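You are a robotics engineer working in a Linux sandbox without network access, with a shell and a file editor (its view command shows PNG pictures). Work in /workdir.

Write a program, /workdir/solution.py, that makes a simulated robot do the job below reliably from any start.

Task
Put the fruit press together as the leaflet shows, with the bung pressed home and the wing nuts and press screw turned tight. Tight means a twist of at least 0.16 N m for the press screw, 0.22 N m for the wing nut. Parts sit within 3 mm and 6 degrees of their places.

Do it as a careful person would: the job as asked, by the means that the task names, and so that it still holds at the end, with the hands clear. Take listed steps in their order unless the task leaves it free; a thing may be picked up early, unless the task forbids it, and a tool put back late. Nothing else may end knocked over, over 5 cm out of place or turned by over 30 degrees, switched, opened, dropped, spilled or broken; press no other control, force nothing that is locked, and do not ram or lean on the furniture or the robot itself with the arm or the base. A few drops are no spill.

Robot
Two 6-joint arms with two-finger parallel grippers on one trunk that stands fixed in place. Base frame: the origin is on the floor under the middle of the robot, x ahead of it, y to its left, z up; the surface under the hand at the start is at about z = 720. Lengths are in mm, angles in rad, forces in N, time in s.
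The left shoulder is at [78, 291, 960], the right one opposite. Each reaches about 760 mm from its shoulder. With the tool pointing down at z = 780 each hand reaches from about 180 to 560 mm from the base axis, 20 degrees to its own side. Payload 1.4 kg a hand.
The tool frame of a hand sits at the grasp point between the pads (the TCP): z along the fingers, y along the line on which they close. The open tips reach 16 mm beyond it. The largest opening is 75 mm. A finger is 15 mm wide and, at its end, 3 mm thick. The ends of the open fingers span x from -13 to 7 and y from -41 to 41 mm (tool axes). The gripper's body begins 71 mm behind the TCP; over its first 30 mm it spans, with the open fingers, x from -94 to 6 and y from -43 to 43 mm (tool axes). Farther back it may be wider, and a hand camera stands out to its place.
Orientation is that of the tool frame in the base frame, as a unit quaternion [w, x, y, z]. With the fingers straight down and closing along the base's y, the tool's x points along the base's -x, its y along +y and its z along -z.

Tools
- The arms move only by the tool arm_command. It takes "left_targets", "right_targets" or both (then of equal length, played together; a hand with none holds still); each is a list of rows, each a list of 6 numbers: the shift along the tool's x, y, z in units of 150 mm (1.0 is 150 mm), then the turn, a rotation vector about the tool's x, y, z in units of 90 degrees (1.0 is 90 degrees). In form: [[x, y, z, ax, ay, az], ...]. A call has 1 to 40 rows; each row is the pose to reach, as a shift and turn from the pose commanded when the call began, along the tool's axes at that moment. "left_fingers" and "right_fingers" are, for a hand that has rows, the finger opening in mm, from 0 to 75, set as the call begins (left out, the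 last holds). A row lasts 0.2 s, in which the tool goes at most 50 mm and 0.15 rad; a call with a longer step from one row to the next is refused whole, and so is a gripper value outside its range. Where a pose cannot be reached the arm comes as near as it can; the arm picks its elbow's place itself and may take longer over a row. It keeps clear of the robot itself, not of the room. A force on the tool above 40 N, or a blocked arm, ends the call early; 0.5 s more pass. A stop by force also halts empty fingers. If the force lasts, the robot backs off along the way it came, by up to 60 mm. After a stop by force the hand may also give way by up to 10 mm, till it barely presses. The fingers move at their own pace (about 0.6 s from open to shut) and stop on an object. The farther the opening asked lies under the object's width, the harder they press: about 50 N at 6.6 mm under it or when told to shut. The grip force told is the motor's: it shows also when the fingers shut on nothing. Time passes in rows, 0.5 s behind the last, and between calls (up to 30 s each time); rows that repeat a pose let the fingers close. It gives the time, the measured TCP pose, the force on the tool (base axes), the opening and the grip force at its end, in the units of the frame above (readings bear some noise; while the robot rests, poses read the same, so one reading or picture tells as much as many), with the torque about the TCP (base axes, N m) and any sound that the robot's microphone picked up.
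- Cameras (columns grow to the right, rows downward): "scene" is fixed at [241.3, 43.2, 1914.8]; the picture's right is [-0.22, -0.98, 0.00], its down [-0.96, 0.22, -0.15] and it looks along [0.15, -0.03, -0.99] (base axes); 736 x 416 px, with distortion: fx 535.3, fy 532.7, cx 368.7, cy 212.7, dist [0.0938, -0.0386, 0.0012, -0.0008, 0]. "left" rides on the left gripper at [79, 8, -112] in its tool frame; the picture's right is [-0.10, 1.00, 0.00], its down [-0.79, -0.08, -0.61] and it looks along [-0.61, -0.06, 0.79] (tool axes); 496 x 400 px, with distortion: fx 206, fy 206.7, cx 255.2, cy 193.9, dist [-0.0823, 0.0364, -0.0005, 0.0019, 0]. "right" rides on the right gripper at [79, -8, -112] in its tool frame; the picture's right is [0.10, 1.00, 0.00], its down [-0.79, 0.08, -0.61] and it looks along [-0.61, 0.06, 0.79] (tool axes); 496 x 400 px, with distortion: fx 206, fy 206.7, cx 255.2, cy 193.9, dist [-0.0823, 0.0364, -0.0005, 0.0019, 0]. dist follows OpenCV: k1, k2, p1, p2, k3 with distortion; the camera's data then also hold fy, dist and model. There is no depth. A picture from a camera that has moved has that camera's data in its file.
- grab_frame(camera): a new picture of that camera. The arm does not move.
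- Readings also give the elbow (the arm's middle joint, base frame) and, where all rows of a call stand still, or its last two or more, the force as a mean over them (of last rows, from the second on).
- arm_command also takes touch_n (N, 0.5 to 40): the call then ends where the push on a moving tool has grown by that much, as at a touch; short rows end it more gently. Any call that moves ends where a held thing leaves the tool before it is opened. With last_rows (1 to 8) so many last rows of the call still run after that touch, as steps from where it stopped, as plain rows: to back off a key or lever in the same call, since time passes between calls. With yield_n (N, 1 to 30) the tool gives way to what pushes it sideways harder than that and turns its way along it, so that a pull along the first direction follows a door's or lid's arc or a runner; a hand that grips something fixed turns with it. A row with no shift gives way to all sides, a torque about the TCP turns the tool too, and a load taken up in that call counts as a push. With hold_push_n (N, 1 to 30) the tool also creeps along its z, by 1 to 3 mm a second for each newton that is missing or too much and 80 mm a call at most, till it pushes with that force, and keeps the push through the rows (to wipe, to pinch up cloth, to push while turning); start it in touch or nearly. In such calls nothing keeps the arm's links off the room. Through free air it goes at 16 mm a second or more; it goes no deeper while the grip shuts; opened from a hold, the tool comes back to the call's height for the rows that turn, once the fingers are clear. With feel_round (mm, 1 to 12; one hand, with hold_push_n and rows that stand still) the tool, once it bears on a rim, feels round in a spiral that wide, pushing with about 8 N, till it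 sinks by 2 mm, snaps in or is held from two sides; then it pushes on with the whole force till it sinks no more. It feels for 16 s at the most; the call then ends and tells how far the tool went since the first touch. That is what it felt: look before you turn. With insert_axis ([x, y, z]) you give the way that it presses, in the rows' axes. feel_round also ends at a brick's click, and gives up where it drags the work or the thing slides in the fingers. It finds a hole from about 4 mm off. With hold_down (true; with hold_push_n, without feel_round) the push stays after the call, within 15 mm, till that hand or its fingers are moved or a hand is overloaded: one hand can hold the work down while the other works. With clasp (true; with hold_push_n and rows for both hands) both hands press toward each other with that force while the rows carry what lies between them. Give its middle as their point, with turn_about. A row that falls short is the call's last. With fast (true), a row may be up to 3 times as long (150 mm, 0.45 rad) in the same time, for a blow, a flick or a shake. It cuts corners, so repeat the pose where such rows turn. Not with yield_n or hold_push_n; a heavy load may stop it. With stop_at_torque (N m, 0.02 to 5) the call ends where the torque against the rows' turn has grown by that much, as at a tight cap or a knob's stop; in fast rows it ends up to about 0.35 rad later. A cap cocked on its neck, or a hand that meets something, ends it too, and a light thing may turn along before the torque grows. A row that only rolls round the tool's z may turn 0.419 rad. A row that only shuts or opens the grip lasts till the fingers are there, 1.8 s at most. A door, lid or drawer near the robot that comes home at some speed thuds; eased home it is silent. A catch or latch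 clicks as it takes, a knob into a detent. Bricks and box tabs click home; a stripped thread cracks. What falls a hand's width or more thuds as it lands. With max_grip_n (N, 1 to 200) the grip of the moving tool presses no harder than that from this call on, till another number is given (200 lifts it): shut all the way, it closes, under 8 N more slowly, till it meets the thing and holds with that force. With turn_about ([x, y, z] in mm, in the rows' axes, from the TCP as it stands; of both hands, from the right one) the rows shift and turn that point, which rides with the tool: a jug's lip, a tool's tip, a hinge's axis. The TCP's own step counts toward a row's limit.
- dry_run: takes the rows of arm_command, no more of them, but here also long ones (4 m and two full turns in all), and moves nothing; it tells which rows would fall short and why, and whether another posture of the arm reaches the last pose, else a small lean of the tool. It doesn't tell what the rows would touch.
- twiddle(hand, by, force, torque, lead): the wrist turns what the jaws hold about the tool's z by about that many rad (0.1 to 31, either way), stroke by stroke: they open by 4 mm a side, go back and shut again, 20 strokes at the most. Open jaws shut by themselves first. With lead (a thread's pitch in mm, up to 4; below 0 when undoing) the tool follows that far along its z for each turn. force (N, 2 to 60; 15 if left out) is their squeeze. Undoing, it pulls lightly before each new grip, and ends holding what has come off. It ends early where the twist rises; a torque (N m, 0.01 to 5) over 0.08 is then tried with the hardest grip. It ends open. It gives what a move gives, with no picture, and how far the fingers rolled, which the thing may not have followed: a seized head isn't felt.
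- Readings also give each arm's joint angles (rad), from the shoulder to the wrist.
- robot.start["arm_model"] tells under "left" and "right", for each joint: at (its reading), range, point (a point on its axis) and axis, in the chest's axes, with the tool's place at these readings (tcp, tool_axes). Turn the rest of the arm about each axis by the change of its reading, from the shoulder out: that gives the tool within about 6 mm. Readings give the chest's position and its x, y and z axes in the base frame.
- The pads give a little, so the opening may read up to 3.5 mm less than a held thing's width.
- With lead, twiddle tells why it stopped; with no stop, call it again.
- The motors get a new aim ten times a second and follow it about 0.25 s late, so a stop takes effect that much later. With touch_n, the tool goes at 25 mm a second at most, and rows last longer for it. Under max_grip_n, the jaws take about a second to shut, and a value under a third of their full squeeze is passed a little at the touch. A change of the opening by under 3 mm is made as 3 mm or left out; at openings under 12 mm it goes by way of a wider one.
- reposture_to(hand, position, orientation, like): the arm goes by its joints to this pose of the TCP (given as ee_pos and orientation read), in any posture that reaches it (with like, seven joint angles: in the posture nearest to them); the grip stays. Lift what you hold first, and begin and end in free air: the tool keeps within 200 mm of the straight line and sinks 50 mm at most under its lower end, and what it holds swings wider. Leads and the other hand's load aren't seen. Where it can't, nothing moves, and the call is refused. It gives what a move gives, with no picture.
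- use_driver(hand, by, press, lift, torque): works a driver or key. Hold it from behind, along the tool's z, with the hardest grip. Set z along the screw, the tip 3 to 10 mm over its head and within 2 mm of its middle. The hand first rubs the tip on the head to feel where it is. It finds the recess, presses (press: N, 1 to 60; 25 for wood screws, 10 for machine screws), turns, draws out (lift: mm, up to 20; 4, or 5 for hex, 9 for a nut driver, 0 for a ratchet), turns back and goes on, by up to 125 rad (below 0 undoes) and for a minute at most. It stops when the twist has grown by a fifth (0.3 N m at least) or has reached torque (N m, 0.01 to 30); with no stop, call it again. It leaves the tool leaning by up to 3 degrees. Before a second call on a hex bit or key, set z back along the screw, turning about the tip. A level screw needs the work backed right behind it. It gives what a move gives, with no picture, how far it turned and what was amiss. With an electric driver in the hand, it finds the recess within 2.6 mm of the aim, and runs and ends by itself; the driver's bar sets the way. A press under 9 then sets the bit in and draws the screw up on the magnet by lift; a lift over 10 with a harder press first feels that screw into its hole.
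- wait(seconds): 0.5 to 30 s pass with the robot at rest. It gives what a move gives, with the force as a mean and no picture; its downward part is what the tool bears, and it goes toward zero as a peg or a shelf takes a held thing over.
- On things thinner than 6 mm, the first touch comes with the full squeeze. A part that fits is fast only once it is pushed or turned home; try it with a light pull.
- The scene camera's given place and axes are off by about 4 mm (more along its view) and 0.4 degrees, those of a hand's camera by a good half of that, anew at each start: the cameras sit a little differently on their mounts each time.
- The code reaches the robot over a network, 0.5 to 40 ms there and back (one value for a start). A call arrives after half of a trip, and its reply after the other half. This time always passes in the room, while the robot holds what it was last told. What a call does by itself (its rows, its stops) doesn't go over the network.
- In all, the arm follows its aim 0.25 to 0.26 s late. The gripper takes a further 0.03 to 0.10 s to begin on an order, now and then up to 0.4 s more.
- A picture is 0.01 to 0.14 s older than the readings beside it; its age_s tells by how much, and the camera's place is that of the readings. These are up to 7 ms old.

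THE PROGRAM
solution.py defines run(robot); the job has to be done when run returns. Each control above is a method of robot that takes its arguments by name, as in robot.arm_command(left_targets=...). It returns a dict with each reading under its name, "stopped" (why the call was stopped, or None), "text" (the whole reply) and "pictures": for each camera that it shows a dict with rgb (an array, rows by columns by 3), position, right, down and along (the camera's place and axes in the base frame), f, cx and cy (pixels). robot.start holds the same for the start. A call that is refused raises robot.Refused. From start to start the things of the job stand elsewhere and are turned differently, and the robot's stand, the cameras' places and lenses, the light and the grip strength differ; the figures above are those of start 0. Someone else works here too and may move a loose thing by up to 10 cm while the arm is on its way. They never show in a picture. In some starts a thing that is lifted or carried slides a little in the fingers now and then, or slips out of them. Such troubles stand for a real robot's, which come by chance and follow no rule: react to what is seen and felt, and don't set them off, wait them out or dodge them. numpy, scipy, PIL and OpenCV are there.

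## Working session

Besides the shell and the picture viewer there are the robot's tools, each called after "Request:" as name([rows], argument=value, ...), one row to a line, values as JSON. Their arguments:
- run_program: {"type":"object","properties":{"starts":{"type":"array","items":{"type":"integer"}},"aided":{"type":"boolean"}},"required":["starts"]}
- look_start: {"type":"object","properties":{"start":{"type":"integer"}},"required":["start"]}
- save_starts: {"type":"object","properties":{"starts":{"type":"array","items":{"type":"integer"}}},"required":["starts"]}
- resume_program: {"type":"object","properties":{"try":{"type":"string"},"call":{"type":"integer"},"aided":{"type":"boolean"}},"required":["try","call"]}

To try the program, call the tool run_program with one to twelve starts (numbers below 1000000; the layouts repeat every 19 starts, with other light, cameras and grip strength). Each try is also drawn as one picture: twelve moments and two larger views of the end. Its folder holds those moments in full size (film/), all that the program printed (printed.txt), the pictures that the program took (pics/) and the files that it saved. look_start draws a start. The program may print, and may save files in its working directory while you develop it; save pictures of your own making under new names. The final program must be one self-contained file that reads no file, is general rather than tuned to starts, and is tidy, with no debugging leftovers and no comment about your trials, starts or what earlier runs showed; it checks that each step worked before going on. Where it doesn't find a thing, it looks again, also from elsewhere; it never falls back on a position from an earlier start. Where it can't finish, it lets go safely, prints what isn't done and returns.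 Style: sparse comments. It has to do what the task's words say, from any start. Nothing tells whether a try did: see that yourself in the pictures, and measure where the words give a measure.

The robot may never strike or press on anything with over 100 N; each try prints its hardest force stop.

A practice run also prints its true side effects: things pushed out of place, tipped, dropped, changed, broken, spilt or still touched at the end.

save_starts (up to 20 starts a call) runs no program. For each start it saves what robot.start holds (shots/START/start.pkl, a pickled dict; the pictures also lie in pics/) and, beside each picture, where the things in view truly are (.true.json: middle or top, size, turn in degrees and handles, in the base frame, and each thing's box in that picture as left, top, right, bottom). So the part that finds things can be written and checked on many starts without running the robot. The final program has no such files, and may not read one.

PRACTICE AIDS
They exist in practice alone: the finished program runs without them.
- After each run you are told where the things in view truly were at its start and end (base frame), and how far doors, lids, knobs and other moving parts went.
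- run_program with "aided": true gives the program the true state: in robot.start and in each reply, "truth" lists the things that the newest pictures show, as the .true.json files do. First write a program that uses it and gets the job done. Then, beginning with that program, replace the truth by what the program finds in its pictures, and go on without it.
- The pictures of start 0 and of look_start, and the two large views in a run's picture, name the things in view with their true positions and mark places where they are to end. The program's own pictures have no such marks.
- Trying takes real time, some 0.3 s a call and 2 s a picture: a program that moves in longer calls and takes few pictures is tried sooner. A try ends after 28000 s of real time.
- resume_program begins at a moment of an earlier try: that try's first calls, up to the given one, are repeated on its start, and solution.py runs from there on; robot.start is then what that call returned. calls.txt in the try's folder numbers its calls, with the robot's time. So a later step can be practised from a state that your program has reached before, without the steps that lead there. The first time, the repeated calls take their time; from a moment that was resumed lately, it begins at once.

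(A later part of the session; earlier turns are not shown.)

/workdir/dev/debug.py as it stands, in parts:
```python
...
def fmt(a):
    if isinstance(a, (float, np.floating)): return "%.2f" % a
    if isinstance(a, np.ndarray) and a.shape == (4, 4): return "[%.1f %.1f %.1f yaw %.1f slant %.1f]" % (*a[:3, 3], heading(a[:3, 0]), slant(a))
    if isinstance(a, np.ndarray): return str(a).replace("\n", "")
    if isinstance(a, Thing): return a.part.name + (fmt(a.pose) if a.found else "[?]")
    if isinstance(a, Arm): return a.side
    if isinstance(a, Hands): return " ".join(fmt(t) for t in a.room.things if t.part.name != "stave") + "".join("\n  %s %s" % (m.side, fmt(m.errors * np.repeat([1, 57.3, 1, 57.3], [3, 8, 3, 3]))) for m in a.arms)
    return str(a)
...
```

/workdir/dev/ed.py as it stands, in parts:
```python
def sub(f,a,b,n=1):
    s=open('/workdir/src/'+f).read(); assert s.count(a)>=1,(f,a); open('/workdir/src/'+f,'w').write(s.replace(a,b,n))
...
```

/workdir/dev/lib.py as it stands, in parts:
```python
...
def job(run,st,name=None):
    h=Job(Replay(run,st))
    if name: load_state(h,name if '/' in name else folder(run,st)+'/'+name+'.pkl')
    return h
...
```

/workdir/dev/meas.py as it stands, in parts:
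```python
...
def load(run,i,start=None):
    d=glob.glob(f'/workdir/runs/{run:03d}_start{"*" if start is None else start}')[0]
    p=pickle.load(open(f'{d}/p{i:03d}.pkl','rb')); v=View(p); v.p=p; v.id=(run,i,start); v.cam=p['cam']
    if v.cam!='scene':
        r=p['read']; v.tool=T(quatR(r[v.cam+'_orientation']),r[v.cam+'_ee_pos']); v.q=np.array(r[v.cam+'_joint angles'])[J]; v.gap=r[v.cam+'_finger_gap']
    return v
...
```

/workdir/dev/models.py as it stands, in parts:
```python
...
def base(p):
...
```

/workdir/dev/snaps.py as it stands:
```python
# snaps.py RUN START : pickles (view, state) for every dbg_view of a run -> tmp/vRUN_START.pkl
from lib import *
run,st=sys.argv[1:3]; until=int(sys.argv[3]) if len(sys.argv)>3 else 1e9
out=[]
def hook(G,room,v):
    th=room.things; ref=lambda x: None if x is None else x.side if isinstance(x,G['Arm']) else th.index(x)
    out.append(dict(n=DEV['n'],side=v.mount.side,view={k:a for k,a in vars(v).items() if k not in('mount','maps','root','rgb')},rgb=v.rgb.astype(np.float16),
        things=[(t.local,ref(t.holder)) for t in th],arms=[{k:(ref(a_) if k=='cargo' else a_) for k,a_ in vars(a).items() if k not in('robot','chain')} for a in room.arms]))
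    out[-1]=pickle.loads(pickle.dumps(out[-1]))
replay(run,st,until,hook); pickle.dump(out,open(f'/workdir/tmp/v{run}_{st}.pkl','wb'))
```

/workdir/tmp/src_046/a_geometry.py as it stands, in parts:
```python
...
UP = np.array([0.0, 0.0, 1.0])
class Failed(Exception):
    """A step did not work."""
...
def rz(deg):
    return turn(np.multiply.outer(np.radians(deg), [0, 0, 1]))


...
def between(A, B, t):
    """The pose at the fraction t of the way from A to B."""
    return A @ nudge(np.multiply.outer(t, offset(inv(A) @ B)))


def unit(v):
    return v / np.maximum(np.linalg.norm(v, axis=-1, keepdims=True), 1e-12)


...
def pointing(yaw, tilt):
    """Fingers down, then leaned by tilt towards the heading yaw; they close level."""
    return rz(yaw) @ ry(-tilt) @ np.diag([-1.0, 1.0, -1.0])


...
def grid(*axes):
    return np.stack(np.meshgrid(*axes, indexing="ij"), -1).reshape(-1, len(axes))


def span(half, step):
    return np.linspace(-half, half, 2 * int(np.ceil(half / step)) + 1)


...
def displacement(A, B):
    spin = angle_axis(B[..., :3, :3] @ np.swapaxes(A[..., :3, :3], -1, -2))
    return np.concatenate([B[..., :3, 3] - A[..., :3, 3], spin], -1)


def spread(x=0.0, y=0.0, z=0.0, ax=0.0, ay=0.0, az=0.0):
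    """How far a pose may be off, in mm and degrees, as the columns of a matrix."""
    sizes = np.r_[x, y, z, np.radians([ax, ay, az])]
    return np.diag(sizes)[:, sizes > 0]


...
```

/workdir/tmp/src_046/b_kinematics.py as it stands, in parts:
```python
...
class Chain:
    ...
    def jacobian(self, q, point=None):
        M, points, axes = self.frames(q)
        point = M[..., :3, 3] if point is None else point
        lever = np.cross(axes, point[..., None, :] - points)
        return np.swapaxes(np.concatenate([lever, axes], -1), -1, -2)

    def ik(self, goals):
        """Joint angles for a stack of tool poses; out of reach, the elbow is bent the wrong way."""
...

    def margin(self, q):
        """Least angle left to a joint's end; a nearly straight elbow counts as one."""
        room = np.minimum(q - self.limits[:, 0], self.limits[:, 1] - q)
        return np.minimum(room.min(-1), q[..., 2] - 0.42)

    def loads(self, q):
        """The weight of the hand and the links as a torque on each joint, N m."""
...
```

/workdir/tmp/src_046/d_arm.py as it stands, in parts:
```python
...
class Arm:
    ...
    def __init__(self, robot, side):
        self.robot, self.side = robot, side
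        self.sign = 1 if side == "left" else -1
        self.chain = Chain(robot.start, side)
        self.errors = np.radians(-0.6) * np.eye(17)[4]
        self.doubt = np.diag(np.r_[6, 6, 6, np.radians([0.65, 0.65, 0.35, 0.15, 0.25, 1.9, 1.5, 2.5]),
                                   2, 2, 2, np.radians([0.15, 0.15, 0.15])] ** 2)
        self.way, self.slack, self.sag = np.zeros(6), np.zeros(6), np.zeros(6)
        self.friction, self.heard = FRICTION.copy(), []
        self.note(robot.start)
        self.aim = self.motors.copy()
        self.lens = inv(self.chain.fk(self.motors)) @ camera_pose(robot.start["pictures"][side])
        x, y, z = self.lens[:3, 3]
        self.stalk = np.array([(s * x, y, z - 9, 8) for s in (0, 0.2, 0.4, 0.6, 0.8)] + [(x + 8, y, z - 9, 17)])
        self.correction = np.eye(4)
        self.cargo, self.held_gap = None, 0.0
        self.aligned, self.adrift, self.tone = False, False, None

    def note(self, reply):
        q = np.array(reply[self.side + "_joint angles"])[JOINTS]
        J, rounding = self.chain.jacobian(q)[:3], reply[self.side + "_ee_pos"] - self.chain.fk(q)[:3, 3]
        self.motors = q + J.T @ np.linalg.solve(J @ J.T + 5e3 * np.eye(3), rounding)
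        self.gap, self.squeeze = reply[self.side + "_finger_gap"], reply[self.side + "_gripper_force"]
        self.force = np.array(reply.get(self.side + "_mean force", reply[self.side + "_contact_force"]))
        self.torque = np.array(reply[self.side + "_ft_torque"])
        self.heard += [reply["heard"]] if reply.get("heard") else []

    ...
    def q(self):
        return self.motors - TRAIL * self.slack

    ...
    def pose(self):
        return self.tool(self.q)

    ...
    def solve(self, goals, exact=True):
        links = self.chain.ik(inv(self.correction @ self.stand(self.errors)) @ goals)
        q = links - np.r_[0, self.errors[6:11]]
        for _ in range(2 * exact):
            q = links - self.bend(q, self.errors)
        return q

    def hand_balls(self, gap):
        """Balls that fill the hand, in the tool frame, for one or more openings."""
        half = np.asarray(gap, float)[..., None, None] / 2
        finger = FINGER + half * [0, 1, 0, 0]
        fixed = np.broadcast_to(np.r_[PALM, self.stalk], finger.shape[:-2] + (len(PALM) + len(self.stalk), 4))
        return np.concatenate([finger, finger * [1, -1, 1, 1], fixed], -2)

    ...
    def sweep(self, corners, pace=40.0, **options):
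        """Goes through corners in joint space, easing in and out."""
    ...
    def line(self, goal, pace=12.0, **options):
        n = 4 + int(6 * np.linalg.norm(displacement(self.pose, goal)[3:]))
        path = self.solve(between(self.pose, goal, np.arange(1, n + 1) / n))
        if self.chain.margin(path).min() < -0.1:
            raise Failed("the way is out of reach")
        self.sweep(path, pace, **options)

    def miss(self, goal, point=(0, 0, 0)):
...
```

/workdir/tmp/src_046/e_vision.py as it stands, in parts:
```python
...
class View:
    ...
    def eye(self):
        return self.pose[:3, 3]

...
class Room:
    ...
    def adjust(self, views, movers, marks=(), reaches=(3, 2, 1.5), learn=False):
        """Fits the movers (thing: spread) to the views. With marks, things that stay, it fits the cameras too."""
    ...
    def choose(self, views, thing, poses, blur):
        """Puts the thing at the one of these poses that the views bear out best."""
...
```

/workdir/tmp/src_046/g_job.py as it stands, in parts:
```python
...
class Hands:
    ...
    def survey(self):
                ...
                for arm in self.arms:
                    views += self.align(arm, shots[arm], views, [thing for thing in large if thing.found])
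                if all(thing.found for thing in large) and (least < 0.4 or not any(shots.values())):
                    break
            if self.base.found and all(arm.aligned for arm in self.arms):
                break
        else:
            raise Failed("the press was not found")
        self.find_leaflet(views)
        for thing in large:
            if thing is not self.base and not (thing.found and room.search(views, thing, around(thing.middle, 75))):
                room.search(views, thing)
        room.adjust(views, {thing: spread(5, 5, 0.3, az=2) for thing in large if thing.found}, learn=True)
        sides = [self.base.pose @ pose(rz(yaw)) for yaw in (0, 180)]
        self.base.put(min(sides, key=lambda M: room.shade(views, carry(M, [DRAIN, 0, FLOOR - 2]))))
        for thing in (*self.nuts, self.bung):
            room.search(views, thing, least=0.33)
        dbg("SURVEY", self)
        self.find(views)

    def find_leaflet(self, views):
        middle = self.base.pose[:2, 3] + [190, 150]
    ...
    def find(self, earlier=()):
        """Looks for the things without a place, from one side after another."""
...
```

```bash
cd /workdir && cat dev/ed.py && cat dev/t50.py && grep -n "chain.margin" -r src dev exp | cut -c1-150 && cat dev/debug.py
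```

```text
def sub(f,a,b,n=1):
    s=open('/workdir/src/'+f).read(); assert s.count(a)>=1,(f,a); open('/workdir/src/'+f,'w').write(s.replace(a,b,n))
def swap(f,start,end,new):
    s=open('/workdir/src/'+f).read(); a=s.index(start); b=s.index(end,a+1) if end else len(s); open('/workdir/src/'+f,'w').write(s[:a]+new+s[b:])
from lib import *
import io
Hands.find=lambda *a:None
for st in map(int,sys.argv[1:]):
    run=RUNS[st]; t0=time.time()
    h=Job(Replay(run,st)); DEV['log']=io.StringIO()
    views=[]; orig=h.view
    h.view=lambda p,arm=None:(views.append(orig(p,arm)),views[-1])[1]
    try: h.survey()
    except (End,Exception) as e: print(st,'end',repr(e)); continue
    b=h.base.pose; ty=min((110,60,10,-40),key=lambda y:abs(y-b[1,3])); off=np.array([495-b[0,3],ty-b[1,3],720-b[2,3]])
    fits=np.array([h.room.agreement([v],*h.room.known())[0] for v in views[2:]])
    tries=[l.split('try ')[1] for l in DEV['log'].getvalue().split('\n') if 'try bung' in l or 'try wing' in l]
    print(st,'off',off.round(1),'yaw %.1f'%wrap(heading(b[:3,0]),180),'fit min %.2f mean %.2f'%(fits.min(),fits.mean()),'x,J4',[(round(a.errors[0],1),round(a.errors[8]*57.3,1)) for a in h.arms].__str__().replace('np.float64',''),[t.part.name for t in h.room.things if not t.found],'%.0fs'%(time.time()-t0),flush=True)
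    save_state(h,'/workdir/tmp/survey%d.pkl'%st)
src/g_job.py:170:            usable = arm.chain.margin(stack) > 0.15
src/i_turn.py:80:        free = arm.chain.margin(arm.solve(np.array([paths, shift(z=15) @ paths]), exact=False)).min(0) > 0.1
src/i_turn.py:130:            if np.linalg.norm(arm.miss(above)) < 40 and arm.chain.margin(path).min() > 0.04 and np.abs(path[0] - arm.q).max() < 0.8:
src/i_turn.py:159:            margin = arm.chain.margin(stack).min(1)
src/d_arm.py:224:        if self.chain.margin(path).min() < -0.1:
src/f_plan.py:115:            steps = [[]] + [list(straight[:k + 1]) for k in np.flatnonzero(arm.chain.margin(straight) > 0.03)]
src/f_plan.py:178:            margin = arm.chain.margin(arm.solve(shift(z=height) @ tools, exact=False))
dev/p8.py:19:                q=arm.solve(pose(pointing(hd,t),(495,y,z))@shift(0,0,-8)); w,a=rng(arm.chain.margin(q)>0.07); r.append('%3d'%w)
dev/t49.py:8:        print(self.pose,goal); p=self.solve(between(self.pose,goal,np.arange(0,6)/5)); print(p,self.chain.margin(p),self.q,self.correctio
exp/bung.py:8:        if a.chain.margin(q)<.1 or h.planner.clearance(a,q,75)<8: continue
exp/fric2.py:9:            if a.chain.margin(q)<.12 or P[0]>600 or P[0]<270 or a.sign*P[1]<-50 or abs(P[1])>520: continue
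exp/e3.py:16:    angles=np.arange(0,-181,-5.); path=arm.solve(about(axis,angles)@shift(z=-3)@goal); ok=(arm.chain.margin(path)>0.05)&(h.planner.cleara


import pickle, time, os, sys
np.set_printoptions(precision=2, suppress=True, linewidth=200)
DEV = dict(n=0, calls=0, t=0.0, live=True)
def fmt(a):
    if isinstance(a, (float, np.floating)): return "%.2f" % a
    if isinstance(a, np.ndarray) and a.shape == (4, 4): return "[%.1f %.1f %.1f yaw %.1f slant %.1f]" % (*a[:3, 3], heading(a[:3, 0]), slant(a))
    if isinstance(a, np.ndarray): return str(a).replace("\n", "")
    if isinstance(a, Thing): return a.part.name + (fmt(a.pose) if a.found else "[?]")
    if isinstance(a, Arm): return a.side
    if isinstance(a, Hands): return " ".join(fmt(t) for t in a.room.things if t.part.name != "stave") + "".join("\n  %s %s" % (m.side, fmt(m.errors * np.repeat([1, 57.3, 1, 57.3], [3, 8, 3, 3]))) for m in a.arms)
    return str(a)
def dbg_quiet(on): DEV['quiet'] = on
def dbg(*a):
    if DEV.get('quiet'): return
    print("%d/%d %.0f" % (DEV["calls"], DEV["n"], DEV["t"]), *map(fmt, a), flush=True, file=DEV.get("log") or sys.stdout)
def overlay(room, v, sc=2, at=None, half=40, text="", things=None, balls=False):
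    im = cv2.resize(v.rgb[:, :, ::-1].clip(0, 255).astype(np.uint8), None, fx=sc, fy=sc, interpolation=cv2.INTER_CUBIC)
    P = room.outline(v, room.known() if things is None else things)[0]
    for p in (v.project(P) + .5) * sc - .5: cv2.circle(im, tuple(np.round(p * 8).astype(int)), 6 if sc < 3 else 8, (0, 255, 0), -1, cv2.LINE_AA, 3)
    if balls:
        for b in v.balls:
            if b[2] > 20: cv2.circle(im, tuple(((v.project(carry(v.pose, b[:3])) + .5) * sc).astype(int)), int(b[3] / b[2] * v.focal[0] * sc), (255, 200, 0), 1)
    if at is not None: im = cv2.getRectSubPix(im, (2 * half * sc, 2 * half * sc), tuple((v.project(np.array(at, float)) + .5) * sc))
    if v.mount.side != "scene": im = im[::-1, ::-1]
    im = np.ascontiguousarray(im); cv2.putText(im, str(text), (3, 18), 0, .6, (0, 255, 255), 1); return im
def dbg_view(room, v, text=""):
    cv2.imwrite(DEV.get("dir", ".") + "/o%03d.jpg" % getattr(v, "n", DEV["n"]), overlay(room, v, 3, text="%d %s" % (getattr(v, "n", DEV["n"]), text)), [1, 88])
class Tap:
    """Records every call and reply, for replay."""
    def __init__(s, robot):
        s.robot, s.start, s.Refused = robot, robot.start, robot.Refused
        DEV["log"] = open("log.txt", "w")
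        s.f = open("tape.pkl", "wb"); pickle.dump(robot.start, s.f)
    def __getattr__(s, name):
        def call(**k):
            r = getattr(s.robot, name)(**k)
            DEV["calls"] += 1; DEV["n"] += name == "grab_frame"; DEV["t"] = r.get("time", DEV["t"])
            keep = dict(r) if name == "grab_frame" else {a: b for a, b in r.items() if a != "pictures"}
            pickle.dump((name, k, keep), s.f); s.f.flush()
            if r.get("stopped") or any("reach" in a for a in r): dbg("STOPPED", r.get("stopped"), [b for a, b in r.items() if "reach" in a])
            snd = [(a, b) for a, b in r.items() if "sound" in a or "heard" in a]
            if snd: dbg("SOUND", snd)
            return r
        return call
def tilt_of(M): return "(hd %.0f tilt %.0f)" % (heading(np.cross(M[:3, 1], UP)), np.degrees(np.arctan2(M[2, 0], -M[2, 2]) * -1))
def save_state(h, name):
    th = h.room.things; ref = lambda x: None if x is None else x.side if isinstance(x, Arm) else th.index(x)
    pickle.dump(dict(things=[(t.local, ref(t.holder)) for t in th], scene=(h.scene.errors, h.scene.doubt), tone=h.scene.tone, dev={k: DEV[k] for k in ("n", "calls", "t")},
        arms=[{k: (ref(v) if k == "cargo" else v) for k, v in vars(a).items() if k not in ("robot", "chain")} for a in h.arms],
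        extra={k: v for k, v in vars(h).items() if k in ("spots",)}), open(name, "wb"))
def load_state(h, name):
    S = pickle.load(open(name, "rb")); th = h.room.things
    ref = lambda x: None if x is None else getattr(h, x) if isinstance(x, str) else th[x]
    for t, (l, o) in zip(th, S["things"]): t.local, t.holder = l, ref(o)
    h.scene.errors, h.scene.doubt = S["scene"]; h.scene.tone = S.get("tone", np.float32([4.8,4.6,4.4])); DEV.update(S["dev"]); vars(h).update(S["extra"])
    for a, d in zip(h.arms, S["arms"]): vars(a).update(d); a.cargo = ref(a.cargo); a.tone = np.float32([4.8,4.6,4.4]) if a.tone is None else a.tone
def dbg_weigh(a, path, travelled, free):
    if a.cargo and free and travelled[1:4].all():
        u = a.strain(path, carry(a.cargo.local, a.cargo.part.middle), UP)[-1]; s = (path[-1] - a.q + a.sag) * travelled
        dbg("  weigh", a.cargo.part.name, a.cargo.part.weight + u @ s / (u @ u), "short", np.degrees(path[-1] - a.q), "sag", np.degrees(a.sag))
def resume(robot, origin, state=None):
    """origin: folder of the try that began at the start; state: pickle path."""
    t = Tap(robot)
    if "arm_model" not in t.start or "pictures" not in t.start or len(t.start["pictures"]) < 3:
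        t.start = pickle.load(open('/workdir/runs/%s/tape.pkl' % origin, 'rb'))
        t.f.seek(0); t.f.truncate(); pickle.dump(t.start, t.f)
    h = Job(t); load_state(h, '/workdir/runs/' + state); return h
def dbg_save(h, name):
    if name == 'survey': DEV['k'] = 0; return save_state(h, 'survey.pkl')
    dbg('SAVE', DEV['k'], name); save_state(h, 's%d.pkl' % DEV['k']); DEV['k'] += 1
def carry_on(h, k0, skip=()):
    """Runs the steps after s<k0>.pkl."""
    DEV['k'] = k0 + 1
    try:
        for k, (name, *step) in enumerate(h.steps()):
            if k > k0:
                if name not in skip: h.attempt(*step)
                dbg_save(h, name)
        print('done')
    except Failed as e: print(e)
    h.clear_off()
```

```bash
cd /workdir && cat > tmp/edit1.py <<'EOF'
from ed import *
sub('b_kinematics.py','''    def margin(self, q):
        """Least angle left to a joint's end; a nearly straight elbow counts as one."""
        room = np.minimum(q - self.limits[:, 0], self.limits[:, 1] - q)
        return np.minimum(room.min(-1), q[..., 2] - 0.42)

''','')
sub('d_arm.py','''        self.errors = np.radians(-0.6) * np.eye(17)[4]
        self.doubt = np.diag(np.r_[6, 6, 6, np.radians([0.65, 0.65, 0.35, 0.15, 0.25, 1.9, 1.5, 2.5]),
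                                   2, 2, 2, np.radians([0.15, 0.15, 0.15])] ** 2)
''','''        self.errors, self.doubt = np.radians(-0.75) * np.eye(17)[4], self.first_doubt()
''')
sub('d_arm.py','''    def note(self, reply):''','''    def first_doubt(self):
        """The covariance of the errors. Their shifts of the tool cancel where it stands ahead of the shoulder."""
        ahead, angles = np.array([430.0, 0, -110]), [5, 8, 9, 10]
        levers = self.chain.jacobian(self.chain.ik(pose(pointing(0, 0), self.chain.shoulder + ahead)))[:3]
        sizes = np.r_[2, 2, 2.5, np.radians([0.35, 0.35, 0.35, 0.15, 0.25, 2.4, 1.6, 2.6]), 2, 2, 2, np.radians([0.15] * 3)]
        causes = np.diag(sizes)
        causes[:3, angles] = -np.c_[np.cross(UP, ahead), levers[:, 3:]] * sizes[angles]
        return causes @ causes.T

    def note(self, reply):''')
sub('d_arm.py','''    def hand_balls(self, gap):''','''    def elbow_room(self, q):
        """How far the elbow is from nearly straight, both as it reads and as it really is."""
        swing, bend = self.chain.hand * q[..., 0], q[..., 2] + self.chain.crook
        farther = (self.errors[0] * np.cos(swing) + self.errors[1] * np.sin(swing)) * (1 / self.chain.links).sum()
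        return np.minimum(bend, np.arccos(np.clip(np.cos(bend) + farther, -1, 1))) - 0.18

    def margin(self, q):
        """The least angle left to a joint's end."""
        low, high = self.chain.limits.T
        return np.minimum(np.minimum(q - low, high - q).min(-1), self.elbow_room(q))

    def hand_balls(self, gap):''')
sub('d_arm.py','''        n = 4 + int(6 * np.linalg.norm(displacement(self.pose, goal)[3:]))
        path = self.solve(between(self.pose, goal, np.arange(1, n + 1) / n))
        if self.chain.margin(path).min() < -0.1:
            raise Failed("the way is out of reach")
        self.sweep(path, pace, **options)
''','''        """Goes straight to the goal, but keeps within reach."""
        n = 4 + int(6 * np.linalg.norm(displacement(self.pose, goal)[3:]))
        poses = between(self.pose, goal, np.arange(1, n + 1) / n)
        inward = unit((self.chain.shoulder - goal[:3, 3]) * [1, 1, 0])
        for _ in range(80):
            path = self.solve(poses)
            far = self.elbow_room(path) < 0.03
            if not far.any():
                break
            poses[far, :3, 3] += inward
        self.sweep(np.clip(path, *self.chain.limits.T), pace, **options)
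''')
for f in ('f_plan.py','g_job.py','i_turn.py'):
    sub(f,'arm.chain.margin(','arm.margin(',9)
sub('g_job.py','arm.margin(stack) > 0.15','arm.margin(stack) > 0.22')
sub('g_job.py','''        room.adjust(views, {thing: spread(5, 5, 0.3, az=2) for thing in large if thing.found}, learn=True)
''','''        room.adjust(views, {thing: spread(5, 5, 0.3, az=2) for thing in large if thing.found}, reaches=(4, 3, 3, 2, 2, 1.5), learn=True)
''')
sub('g_job.py','''        self.find(views)

    def find_leaflet''','''        with contextlib.suppress(Failed):
            self.find(views)

    def find_leaflet''')
EOF
PYTHONPATH=dev python3 tmp/edit1.py && sed -i 's/\.chain\.margin(/.margin(/g' dev/*.py && cat dev/lib.py | head -80; cat build.sh
```

```text
import sys,glob,pickle,os,time
os.environ['OMP_NUM_THREADS']=os.environ['OPENBLAS_NUM_THREADS']='1'
for f in sorted(glob.glob('/workdir/src/*.py'))+['/workdir/dev/debug.py']: exec(compile(open(f).read(),f,'exec'))
DEV['dir']='/workdir/tmp'
def sheet(ims,cols,name='a'):
    h=max(i.shape[0] for i in ims); w=max(i.shape[1] for i in ims)
    ims=[np.pad(i,((0,h-i.shape[0]),(0,w-i.shape[1]),(0,0))) for i in ims]
    while len(ims)%cols: ims.append(ims[0]*0)
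    cv2.imwrite(f'/workdir/tmp/{name}.png',np.vstack([np.hstack(ims[i:i+cols]) for i in range(0,len(ims),cols)]))
class End(BaseException): pass
def folder(run,start='*'): return glob.glob(f'/workdir/runs/{int(run):03d}_start{start}')[0]
class Replay:
    class Refused(Exception): pass
    def __init__(s,run,start='*',until=1e9):
        s.f=open(folder(run,start)+'/tape.pkl','rb'); s.start=pickle.load(s.f); s.until=until; DEV.update(n=0,calls=0,t=0.)
    def __getattr__(s,name):
        def call(**k):
            if DEV['calls']>=s.until: raise End('until')
            try: n,_,r=pickle.load(s.f)
            except EOFError: raise End('tape out')
            if n!=name: raise End(f'diverged at {DEV["calls"]}: {name} for {n}')
            DEV['calls']+=1; DEV['n']+=name=='grab_frame'; DEV['t']=r.get('time',DEV['t']); return r
        return call
def tape(run,start='*'):
    f=open(folder(run,start)+'/tape.pkl','rb'); out=[('start',{},pickle.load(f))]
    while True:
        try: out.append(pickle.load(f))
        except EOFError: return out
def plot(curves,w=260,h=260,dots=True,title=''):
    im=np.full((h,w,3),255,np.uint8); A=np.vstack([np.c_[x,y] for x,y in curves]); lo,hi=A.min(0),A.max(0); hi=hi+1e-6
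    f=lambda x,y: np.int32((np.c_[x,y]-lo)/(hi-lo)*[w-20,-(h-34)]+[10,h-16])
    if lo[1]<0<hi[1]: cv2.polylines(im,[f([lo[0],hi[0]],[0,0])],False,(200,200,200))
    for (x,y),c in zip(curves,itertools.cycle([(200,0,0),(0,0,220),(0,150,0),(0,150,200),(150,0,150),(0,0,0)])):
        if dots!='only': cv2.polylines(im,[f(x,y)],False,c,1,cv2.LINE_AA)
        if dots:
            for p in f(x,y): cv2.circle(im,tuple(p),1,c,-1)
    cv2.putText(im,'%s y %.2f..%.2f'%(title,lo[1],hi[1]),(2,12),0,.4,(0,0,0)); cv2.putText(im,'x %.2f..%.2f'%(lo[0],hi[0]),(2,h-3),0,.4,(0,0,0)); return im
import io,contextlib,types
def replay(run,st,until=1e9,hook=None):
    """Runs the run's own solution.py on its tape; returns its module namespace with ['H']."""
    G={}; exec(compile(open(folder(run,st)+'/solution.py').read(),'sol','exec'),G)
    R=Replay(run,st,until); G['DEV']=DEV; DEV['log']=io.StringIO(); G['Tap']=lambda r:r; G['save_state']=lambda h,*a:G.update(H=h)
    G['dbg_view']=lambda room,v,text='': hook and hook(G,room,v)
    try: G['run'](R)
    except (End,Exception) as e: print("replay end:",e)
    DEV['log']=None; return G
def job(run,st,name=None):
    h=Job(Replay(run,st))
    if name: load_state(h,name if '/' in name else folder(run,st)+'/'+name+'.pkl')
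    return h
def snaps(run,st):
    """Yields (n, job, view) with the state as it was at each dbg_view."""
    f=f'/workdir/tmp/v{run}_{st}.pkl'
    if not os.path.exists(f): os.system(f'cd /workdir/dev; python3 snaps.py {run} {st} >/dev/null')
    h=job(run,st); th=h.room.things; ref=lambda x: None if x is None else getattr(h,x) if isinstance(x,str) else th[x]
    for s in pickle.load(open(f,'rb')):
        for t,(l,o) in zip(th,s['things']): t.local,t.holder=l,ref(o)
        for a,d in zip(h.arms,s['arms']): vars(a).update(d); a.cargo=ref(a.cargo)
        v=View.__new__(View); vars(v).update(s['view']); v.mount=getattr(h,s['side']); v.maps={}; v.rgb=s['rgb'].astype(np.float32); v.root=np.sqrt(v.rgb+10); v.n=s['n']
        yield s['n'],h,v
RUNS={s:r for r,ss in ((22,(0,1,3,4,5,6)),(23,(7,8,9,10,11,13)),(24,(14,15,16,17,18)),(21,(2,12))) for s in ss}
def assemble(h):
    b=h.base; h.strainer.put(b.pose@shift(z=FLOOR),b); h.cage.put(b.pose@pose(rz(90),(0,0,FLOOR)),b)
    for s,slot in zip(h.staves,SLOTS): s.put(h.cage.pose@slot,h.cage)
    h.ram.put(b.pose@shift(z=FLOOR+20),b); h.beam.put(b.pose@pose(rz(90),(0,0,SHOULDER)),b); h.bung.put(b.pose@shift(DRAIN,0,FLOOR-7.2),b)
def topview(h,x=(250,780),y=(-480,330),sc=.55,text='',extra=()):
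    im=np.full((int((x[1]-x[0])*sc),int((y[1]-y[0])*sc),3),235,np.uint8)
    f=lambda P: np.int32(np.c_[(y[1]-P[:,1])*sc,(x[1]-P[:,0])*sc]*8)
    col=dict(steel=(170,170,170),cream=(255,60,60),brown=(60,90,130),wood=(90,170,220),red=(40,40,200),brass=(0,160,0),black=(0,0,0))
    S=[(carry(t.pose,s),t) for t in h.room.known() for s in t.part.solids]
    for P,t in sorted(S,key=lambda a:a[0][:,2].max()+1000*(a[1].part.size<30)):
        c=col[t.part.colour] if t is not h.leaflet else (200,220,220)
        if t is h.base and P[:,2].max()<TABLE+18: c=(120,120,200)
        if t is h.base and P[:,2].max()>TABLE+36: c=(70,70,70)
        if t is h.base and 18<P[:,2].max()-TABLE<27: cv2.polylines(im,[cv2.convexHull(f(P))],True,c,1,cv2.LINE_AA,3); continue
        cv2.fillConvexPoly(im,cv2.convexHull(f(P)),c,cv2.LINE_AA,3)
    for P,c in extra: cv2.polylines(im,[f(np.array(P))],False,c,1,cv2.LINE_AA,3)
    cv2.putText(im,str(text),(3,16),0,.6,(0,0,0),2); return im
#!/bin/bash
# ./build.sh final | ./build.sh EXPERIMENT
cd /workdir
if [ "$1" = final ]; then cat src/*.py | grep -v '^ *dbg' > solution.py; else cat src/*.py dev/debug.py exp/$1.py > solution.py; fi
python3 -m py_compile solution.py && wc -l solution.py
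```

```bash
cd /workdir/dev && (python3 t50.py 0 1 2 3 4 5 6 7 8 9 > ../tmp/t50a.txt 2>&1 & python3 t50.py 10 11 12 13 14 15 16 17 18 > ../tmp/t50b.txt 2>&1; wait); cat ../tmp/t50a.txt ../tmp/t50b.txt
```

```text
0 off [0.  2.3 0.4] yaw -0.1 fit min 0.55 mean 0.62 x,J4 [((8.0), (2.2)), ((-3.4), (-0.9))] [] 14s
1 off [ 0.1  0.3 -0.2] yaw 0.1 fit min 0.53 mean 0.65 x,J4 [((-9.4), (-2.3)), ((-4.4), (-1.1))] [] 14s
2 off [ 1.3 -0.1 -0.1] yaw -0.0 fit min 0.51 mean 0.67 x,J4 [((9.0), (2.4)), ((12.4), (3.0))] [] 15s
3 off [-0.  -0.3 -0.5] yaw 0.1 fit min 0.67 mean 0.71 x,J4 [((1.2), (0.3)), ((8.0), (1.8))] [] 12s
4 off [ 0.4 -1.  -0.2] yaw 0.0 fit min 0.63 mean 0.68 x,J4 [((7.2), (1.7)), ((-8.9), (-2.3))] [] 11s
5 off [ 0.9  0.2 -0.4] yaw 0.2 fit min 0.56 mean 0.60 x,J4 [((-6.4), (-1.3)), ((10.3), (2.3))] [] 14s
6 off [ 0.2  0.  -0.5] yaw -0.0 fit min 0.66 mean 0.72 x,J4 [((14.0), (3.4)), ((-2.2), (-0.8))] [] 13s
7 off [ 1.4 -1.9 -0.2] yaw 0.1 fit min 0.64 mean 0.69 x,J4 [((-5.6), (-1.4)), ((15.1), (3.6))] [] 18s
8 off [ 2.7  0.1 -0.3] yaw 0.0 fit min 0.65 mean 0.69 x,J4 [((1.4), (0.6)), ((-13.9), (-2.7))] [] 11s
9 off [ 0.4 -0.4 -0.3] yaw 0.2 fit min 0.55 mean 0.67 x,J4 [((6.0), (1.5)), ((6.5), (1.4))] [] 14s
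10 off [4.8 0.1 0.1] yaw -2.1 fit min 0.53 mean 0.58 x,J4 [((-13.8), (-3.1)), ((0.7), (0.0))] [] 12s
11 off [-0.4  0.2 -0.3] yaw -0.1 fit min 0.67 mean 0.71 x,J4 [((-4.7), (-1.5)), ((-7.1), (-1.7))] [] 11s
12 off [ 1.2 -1.  -0.2] yaw -0.0 fit min 0.57 mean 0.65 x,J4 [((2.7), (0.5)), ((-5.2), (-0.9))] [] 14s
13 off [-1.2  0.2 -0.1] yaw -0.2 fit min 0.63 mean 0.68 x,J4 [((1.1), (-0.3)), ((17.8), (4.2))] [] 14s
14 off [ 2.6 -0.9 -0.2] yaw 0.1 fit min 0.63 mean 0.68 x,J4 [((-9.2), (-1.7)), ((-13.6), (-3.1))] [] 10s
15 off [0.1 2.  0.2] yaw -0.0 fit min 0.55 mean 0.64 x,J4 [((-2.4), (-0.7)), ((-2.5), (-0.4))] [] 13s
16 off [1.7 0.  0.1] yaw -0.1 fit min 0.62 mean 0.69 x,J4 [((3.6), (0.7)), ((0.8), (0.4))] [] 12s
17 off [-1.  -1.8 -0.2] yaw 0.1 fit min 0.63 mean 0.68 x,J4 [((6.2), (1.5)), ((12.0), (2.5))] [] 12s
18 off [-0.6  1.1  0.5] yaw -0.2 fit min 0.39 mean 0.63 x,J4 [((6.3), (1.2)), ((26.1), (6.4))] [] 13s
```

```bash
cd /workdir && ls; ls shots | head -30; python3 - <<'EOF'
import json,glob
for f in glob.glob('shots/10/pics/*scene*.true.json'):
    d=json.load(open(f))
    for t in (d if isinstance(d,list) else d.get('things',d)):
        print(t)
EOF
cat dev/t41.py
```

```text
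L
__pycache__
build.sh
dev
exp
pics
runs
shots
solution.py
src
start0
tmp
0
1
10
11
12
13
14
15
16
17
18
2
3
4
5
6
7
8
9
{'name': 'strainer disc', 'centre': [389.0, 358.0, 730.0], 'size': [90.0, 86.0, 20.0], 'yaw': 7.0, 'tilt': 0, 'foot_top_z': [720.0, 740.0], 'box': [288, 319, 331, 355]}
{'name': 'basket cage', 'centre': [565.0, 361.0, 756.0], 'size': [164.0, 134.0, 72.0], 'yaw': 100.0, 'tilt': 0, 'foot_top_z': [720.0, 792.0], 'box': [210, 260, 277, 331]}
{'name': 'stave', 'centre': [496.0, -132.0, 773.0], 'size': [10.0, 20.0, 98.0], 'yaw': 0.0, 'tilt': 0, 'foot_top_z': [724.0, 822.0], 'box': [384, 168, 392, 192]}
{'name': 'stave', 'centre': [496.0, -174.0, 773.0], 'size': [10.0, 20.0, 98.0], 'yaw': 0.0, 'tilt': 0, 'foot_top_z': [724.0, 822.0], 'box': [392, 160, 400, 186]}
{'name': 'stave', 'centre': [496.0, -216.0, 773.0], 'size': [10.0, 20.0, 98.0], 'yaw': 0.0, 'tilt': 0, 'foot_top_z': [724.0, 822.0], 'box': [400, 153, 407, 179]}
{'name': 'stave', 'centre': [496.0, -258.0, 773.0], 'size': [10.0, 20.0, 98.0], 'yaw': 0.0, 'tilt': 0, 'foot_top_z': [724.0, 822.0], 'box': [407, 146, 415, 171]}
{'name': 'stave', 'centre': [540.0, -132.0, 773.0], 'size': [10.0, 20.0, 98.0], 'yaw': 0.0, 'tilt': 0, 'foot_top_z': [724.0, 822.0], 'box': [371, 163, 378, 186]}
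{'name': 'stave', 'centre': [540.0, -174.0, 773.0], 'size': [10.0, 20.0, 98.0], 'yaw': 0.0, 'tilt': 0, 'foot_top_z': [724.0, 822.0], 'box': [379, 156, 386, 181]}
{'name': 'stave', 'centre': [540.0, -216.0, 773.0], 'size': [10.0, 20.0, 98.0], 'yaw': 0.0, 'tilt': 0, 'foot_top_z': [724.0, 822.0], 'box': [387, 148, 394, 172]}
{'name': 'stave', 'centre': [540.0, -258.0, 773.0], 'size': [10.0, 20.0, 98.0], 'yaw': 0.0, 'tilt': 0, 'foot_top_z': [724.0, 822.0], 'box': [394, 142, 401, 164]}
{'name': 'stave', 'centre': [584.0, -132.0, 773.0], 'size': [10.0, 20.0, 98.0], 'yaw': 0.0, 'tilt': 0, 'foot_top_z': [724.0, 822.0], 'box': [357, 158, 365, 179]}
{'name': 'stave', 'centre': [584.0, -174.0, 773.0], 'size': [10.0, 20.0, 98.0], 'yaw': 0.0, 'tilt': 0, 'foot_top_z': [724.0, 822.0], 'box': [365, 151, 373, 175]}
{'name': 'stave', 'centre': [584.0, -216.0, 773.0], 'size': [10.0, 20.0, 98.0], 'yaw': 0.0, 'tilt': 0, 'foot_top_z': [724.0, 822.0], 'box': [374, 143, 380, 168]}
{'name': 'stave', 'centre': [584.0, -258.0, 773.0], 'size': [10.0, 20.0, 98.0], 'yaw': 0.0, 'tilt': 0, 'foot_top_z': [724.0, 822.0], 'box': [382, 139, 388, 161]}
{'name': 'press ram', 'centre': [420.0, 169.0, 764.0], 'size': [91.0, 91.0, 88.0], 'yaw': -62.0, 'tilt': 0, 'foot_top_z': [720.0, 808.0], 'box': [329, 245, 368, 289]}
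{'name': 'cross beam', 'centre': [302.0, 154.0, 733.0], 'size': [232.0, 32.0, 26.0], 'yaw': 81.0, 'tilt': 0, 'foot_top_z': [720.0, 746.0], 'box': [355, 258, 431, 326]}
from lib import *
run,st=int(sys.argv[1]),int(sys.argv[2])
import io
views=[]
orig=Hands.view
def keep(self,p,arm=None):
    v=orig(self,p,arm); views.append(v); return v
Hands.view=keep
Hands.find=lambda *a:None
h=Job(Replay(run,st)); DEV['log']=io.StringIO()
try: h.survey()
except (End,Exception) as e: print('end',repr(e))
ims=[]
for k,v in enumerate(views):
    if v.mount.side==sys.argv[3]:
        print(k,h.room.agreement([v],*h.room.known()), displacement(v.camera(v.mount.errors),v.pose)*np.repeat([1,57.3],3))
        ims.append(cv2.resize(overlay(h.room,v,3,None,0,'%d %s'%(k,v.mount.side)),None,fx=.37,fy=.37,interpolation=cv2.INTER_AREA))
sheet(ims,3)
```

```bash
cd /workdir/dev && python3 t41.py 23 10 right; cp ../tmp/a.png ../tmp/b.png; python3 t41.py 23 10 left; python3 - <<'EOF'
from lib import *
h=job(23,10,'/workdir/tmp/survey10.pkl'); print(fmt(h))
EOF
cat ../runs/023_start10/printed.txt | head -20
```

```text
7 (np.float64(0.5533444212867645), 888) [-0.32 -0.36  0.09 -0.07 -0.04 -0.07]
8 (np.float64(0.5836657433378849), 1252) [ 0.31 -0.25 -0.66  0.1  -0.08 -0.02]
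9 (np.float64(0.6093795544023921), 1243) [ 0.02 -0.04 -0.17 -0.02  0.09 -0.07]
10 (np.float64(0.6222190364161403), 1189) [ 0.26  0.18 -0.46  0.06 -0.01 -0.02]
11 (np.float64(0.5599156093692178), 1083) [-0.17  0.49  1.08 -0.12  0.02  0.2 ]
2 (np.float64(0.5938430434281587), 1329) [-0.32  0.02 -0.08 -0.02 -0.01  0.  ]
3 (np.float64(0.5359724323997372), 1351) [ 0.42  0.57 -0.26 -0.02  0.04 -0.02]
4 (np.float64(0.6398343407630173), 1393) [-0.    0.22  0.47 -0.02 -0.03  0.02]
5 (np.float64(0.6061751072132767), 1030) [ 0.21 -0.5   0.08  0.05 -0.07  0.01]
6 (np.float64(0.5294945587797409), 737) [-0.42 -0.43 -0.28  0.04  0.05 -0.  ]
base[490.2 59.9 719.9 yaw -2.1 slant 0.0] rack[538.9 -195.9 720.3 yaw 0.1 slant 0.0] basket cage[563.7 361.0 719.9 yaw 99.9 slant 0.0] cross beam[300.6 153.9 720.5 yaw 81.3 slant 0.0] press ram[418.3 168.3 719.7 yaw 1.2 slant 0.0] strainer disc[387.6 358.5 720.0 yaw 6.6 slant 0.0] block[388.8 -271.4 719.4 yaw 0.0 slant 0.0] bung[413.4 -63.3 729.2 yaw 50.4 slant 90.0] leaflet[668.8 204.3 720.0 yaw 1.0 slant 0.0] wing nut[308.4 -144.9 728.3 yaw 96.6 slant 90.0] wing nut[414.5 -387.4 728.5 yaw -111.1 slant 90.0] press screw[388.8 -271.4 723.4 yaw 90.0 slant 0.0]
  left [-13.84  -1.8    1.65  -0.    -0.77   0.15   0.12   0.08  -3.13  -0.99  -3.62   0.09   0.88   3.    -0.01  -0.09  -0.06]
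  right [ 0.74 -3.84 -1.16 -0.05 -0.68  0.06  0.11  0.04  0.   -0.63  2.18 -2.34 -0.21  1.91  0.04 -0.05  0.01]
```

View /workdir/tmp/b.png

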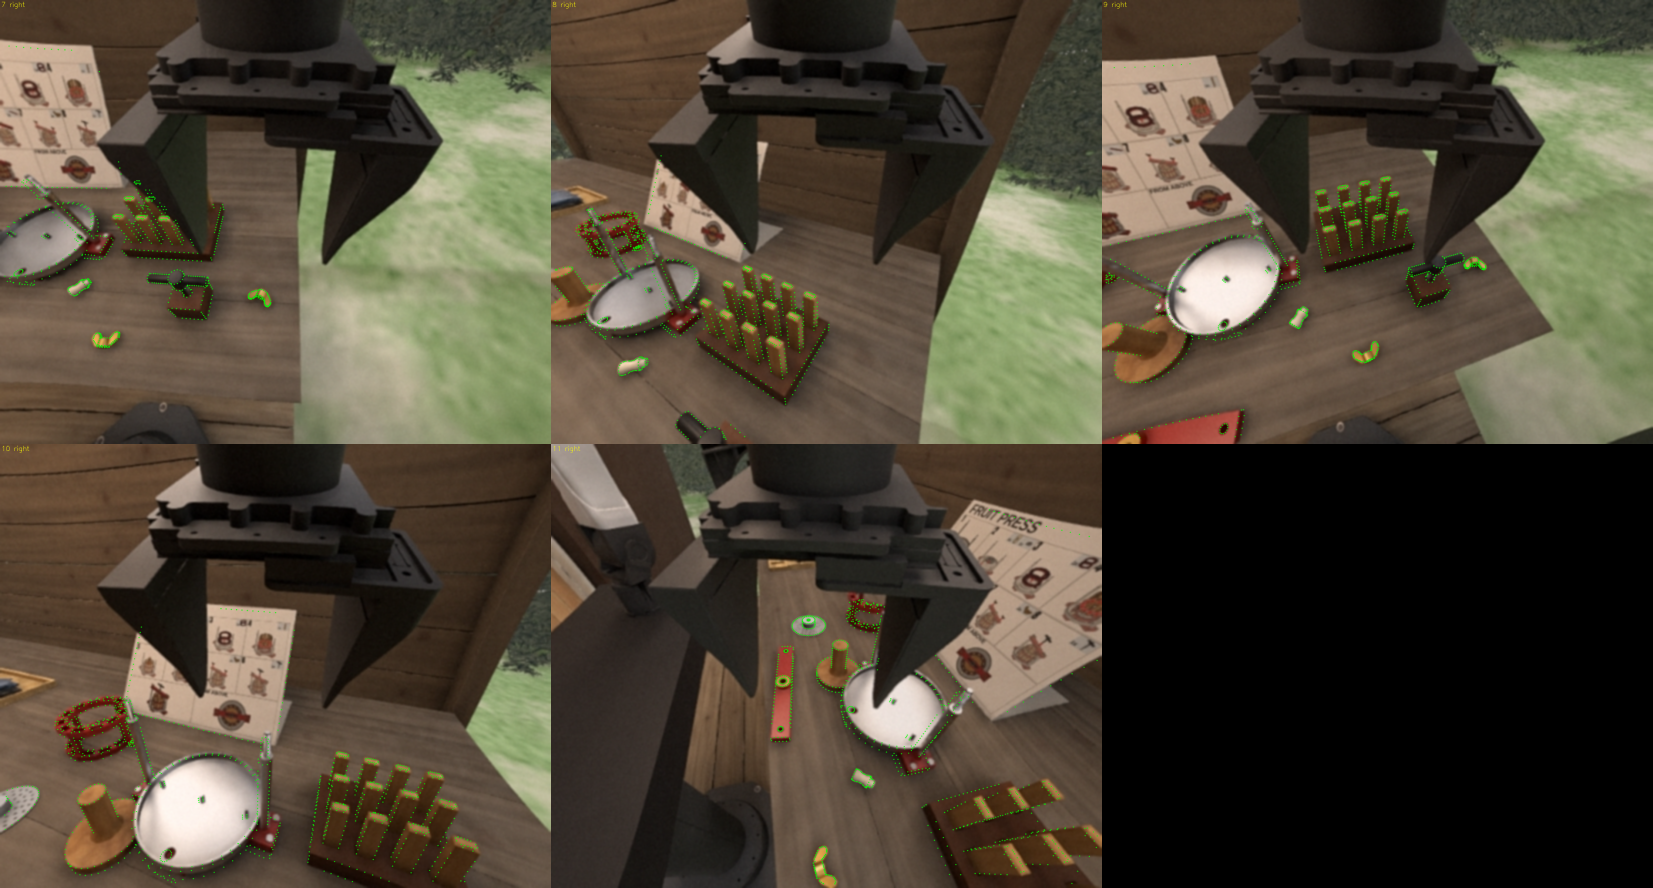

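```bash
cd /workdir && cat > tmp/edit2.py <<'EOF'
from ed import *
sub('g_job.py','''        self.find_leaflet(views)
        for thing in large:''','''        x, y, yaw = grid(span(7, 1.2), span(7, 1.2), span(3, 1)).T
        room.choose(views, self.base, self.base.pose @ pose(rz(yaw), np.c_[x, y, 0 * x]), 1.0)
        self.find_leaflet(views)
        for thing in large:''')
EOF
PYTHONPATH=dev python3 tmp/edit2.py; cd dev;  (python3 t50.py 0 1 2 3 4 5 6 7 8 9 > ../tmp/t50a.txt 2>&1 & python3 t50.py 10 11 12 13 14 15 16 17 18 > ../tmp/t50b.txt 2>&1; wait); cat ../tmp/t50a.txt ../tmp/t50b.txt
```

```text
0 off [0.  2.3 0.4] yaw -0.1 fit min 0.55 mean 0.62 x,J4 [((8.0), (2.2)), ((-3.4), (-0.9))] [] 16s
1 off [ 0.1  0.3 -0.2] yaw 0.1 fit min 0.53 mean 0.65 x,J4 [((-9.4), (-2.3)), ((-4.4), (-1.1))] [] 15s
2 off [ 1.3 -0.1 -0.1] yaw -0.0 fit min 0.51 mean 0.67 x,J4 [((9.0), (2.4)), ((12.4), (3.0))] [] 16s
3 off [-0.  -0.3 -0.5] yaw 0.1 fit min 0.67 mean 0.71 x,J4 [((1.2), (0.3)), ((8.0), (1.8))] [] 14s
4 off [ 0.4 -1.  -0.2] yaw 0.0 fit min 0.63 mean 0.68 x,J4 [((7.2), (1.7)), ((-8.9), (-2.3))] [] 12s
5 off [ 0.9  0.2 -0.4] yaw 0.2 fit min 0.56 mean 0.60 x,J4 [((-6.4), (-1.3)), ((10.3), (2.3))] [] 14s
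6 off [ 0.2  0.  -0.5] yaw -0.0 fit min 0.66 mean 0.72 x,J4 [((14.0), (3.4)), ((-2.2), (-0.8))] [] 14s
7 off [ 1.4 -1.9 -0.2] yaw 0.1 fit min 0.64 mean 0.69 x,J4 [((-5.6), (-1.4)), ((15.1), (3.6))] [] 18s
8 off [ 2.7  0.1 -0.3] yaw 0.0 fit min 0.65 mean 0.69 x,J4 [((1.4), (0.6)), ((-13.9), (-2.7))] [] 11s
9 off [ 0.4 -0.4 -0.3] yaw 0.2 fit min 0.55 mean 0.67 x,J4 [((6.0), (1.5)), ((6.5), (1.4))] [] 15s
10 off [0.9 0.  0.1] yaw 0.1 fit min 0.58 mean 0.64 x,J4 [((-13.9), (-3.1)), ((-0.0), (-0.1))] [] 13s
11 off [-0.4  0.2 -0.3] yaw -0.1 fit min 0.67 mean 0.71 x,J4 [((-4.7), (-1.5)), ((-7.1), (-1.7))] [] 13s
12 off [ 1.2 -1.  -0.2] yaw -0.0 fit min 0.57 mean 0.65 x,J4 [((2.7), (0.5)), ((-5.2), (-0.9))] [] 15s
13 off [-1.2  0.2 -0.1] yaw -0.2 fit min 0.63 mean 0.68 x,J4 [((1.1), (-0.3)), ((17.8), (4.2))] [] 15s
14 off [ 2.6 -0.9 -0.2] yaw 0.1 fit min 0.63 mean 0.68 x,J4 [((-9.2), (-1.7)), ((-13.6), (-3.1))] [] 10s
15 off [0.1 2.  0.2] yaw -0.0 fit min 0.55 mean 0.64 x,J4 [((-2.4), (-0.7)), ((-2.5), (-0.4))] [] 14s
16 off [1.7 0.  0.1] yaw -0.1 fit min 0.62 mean 0.69 x,J4 [((3.6), (0.7)), ((0.8), (0.4))] [] 13s
17 off [-1.  -1.8 -0.2] yaw 0.1 fit min 0.63 mean 0.68 x,J4 [((6.2), (1.5)), ((12.0), (2.5))] [] 13s
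18 off [-0.6  1.1  0.5] yaw -0.2 fit min 0.39 mean 0.63 x,J4 [((6.3), (1.2)), ((26.1), (6.4))] [] 14s
```

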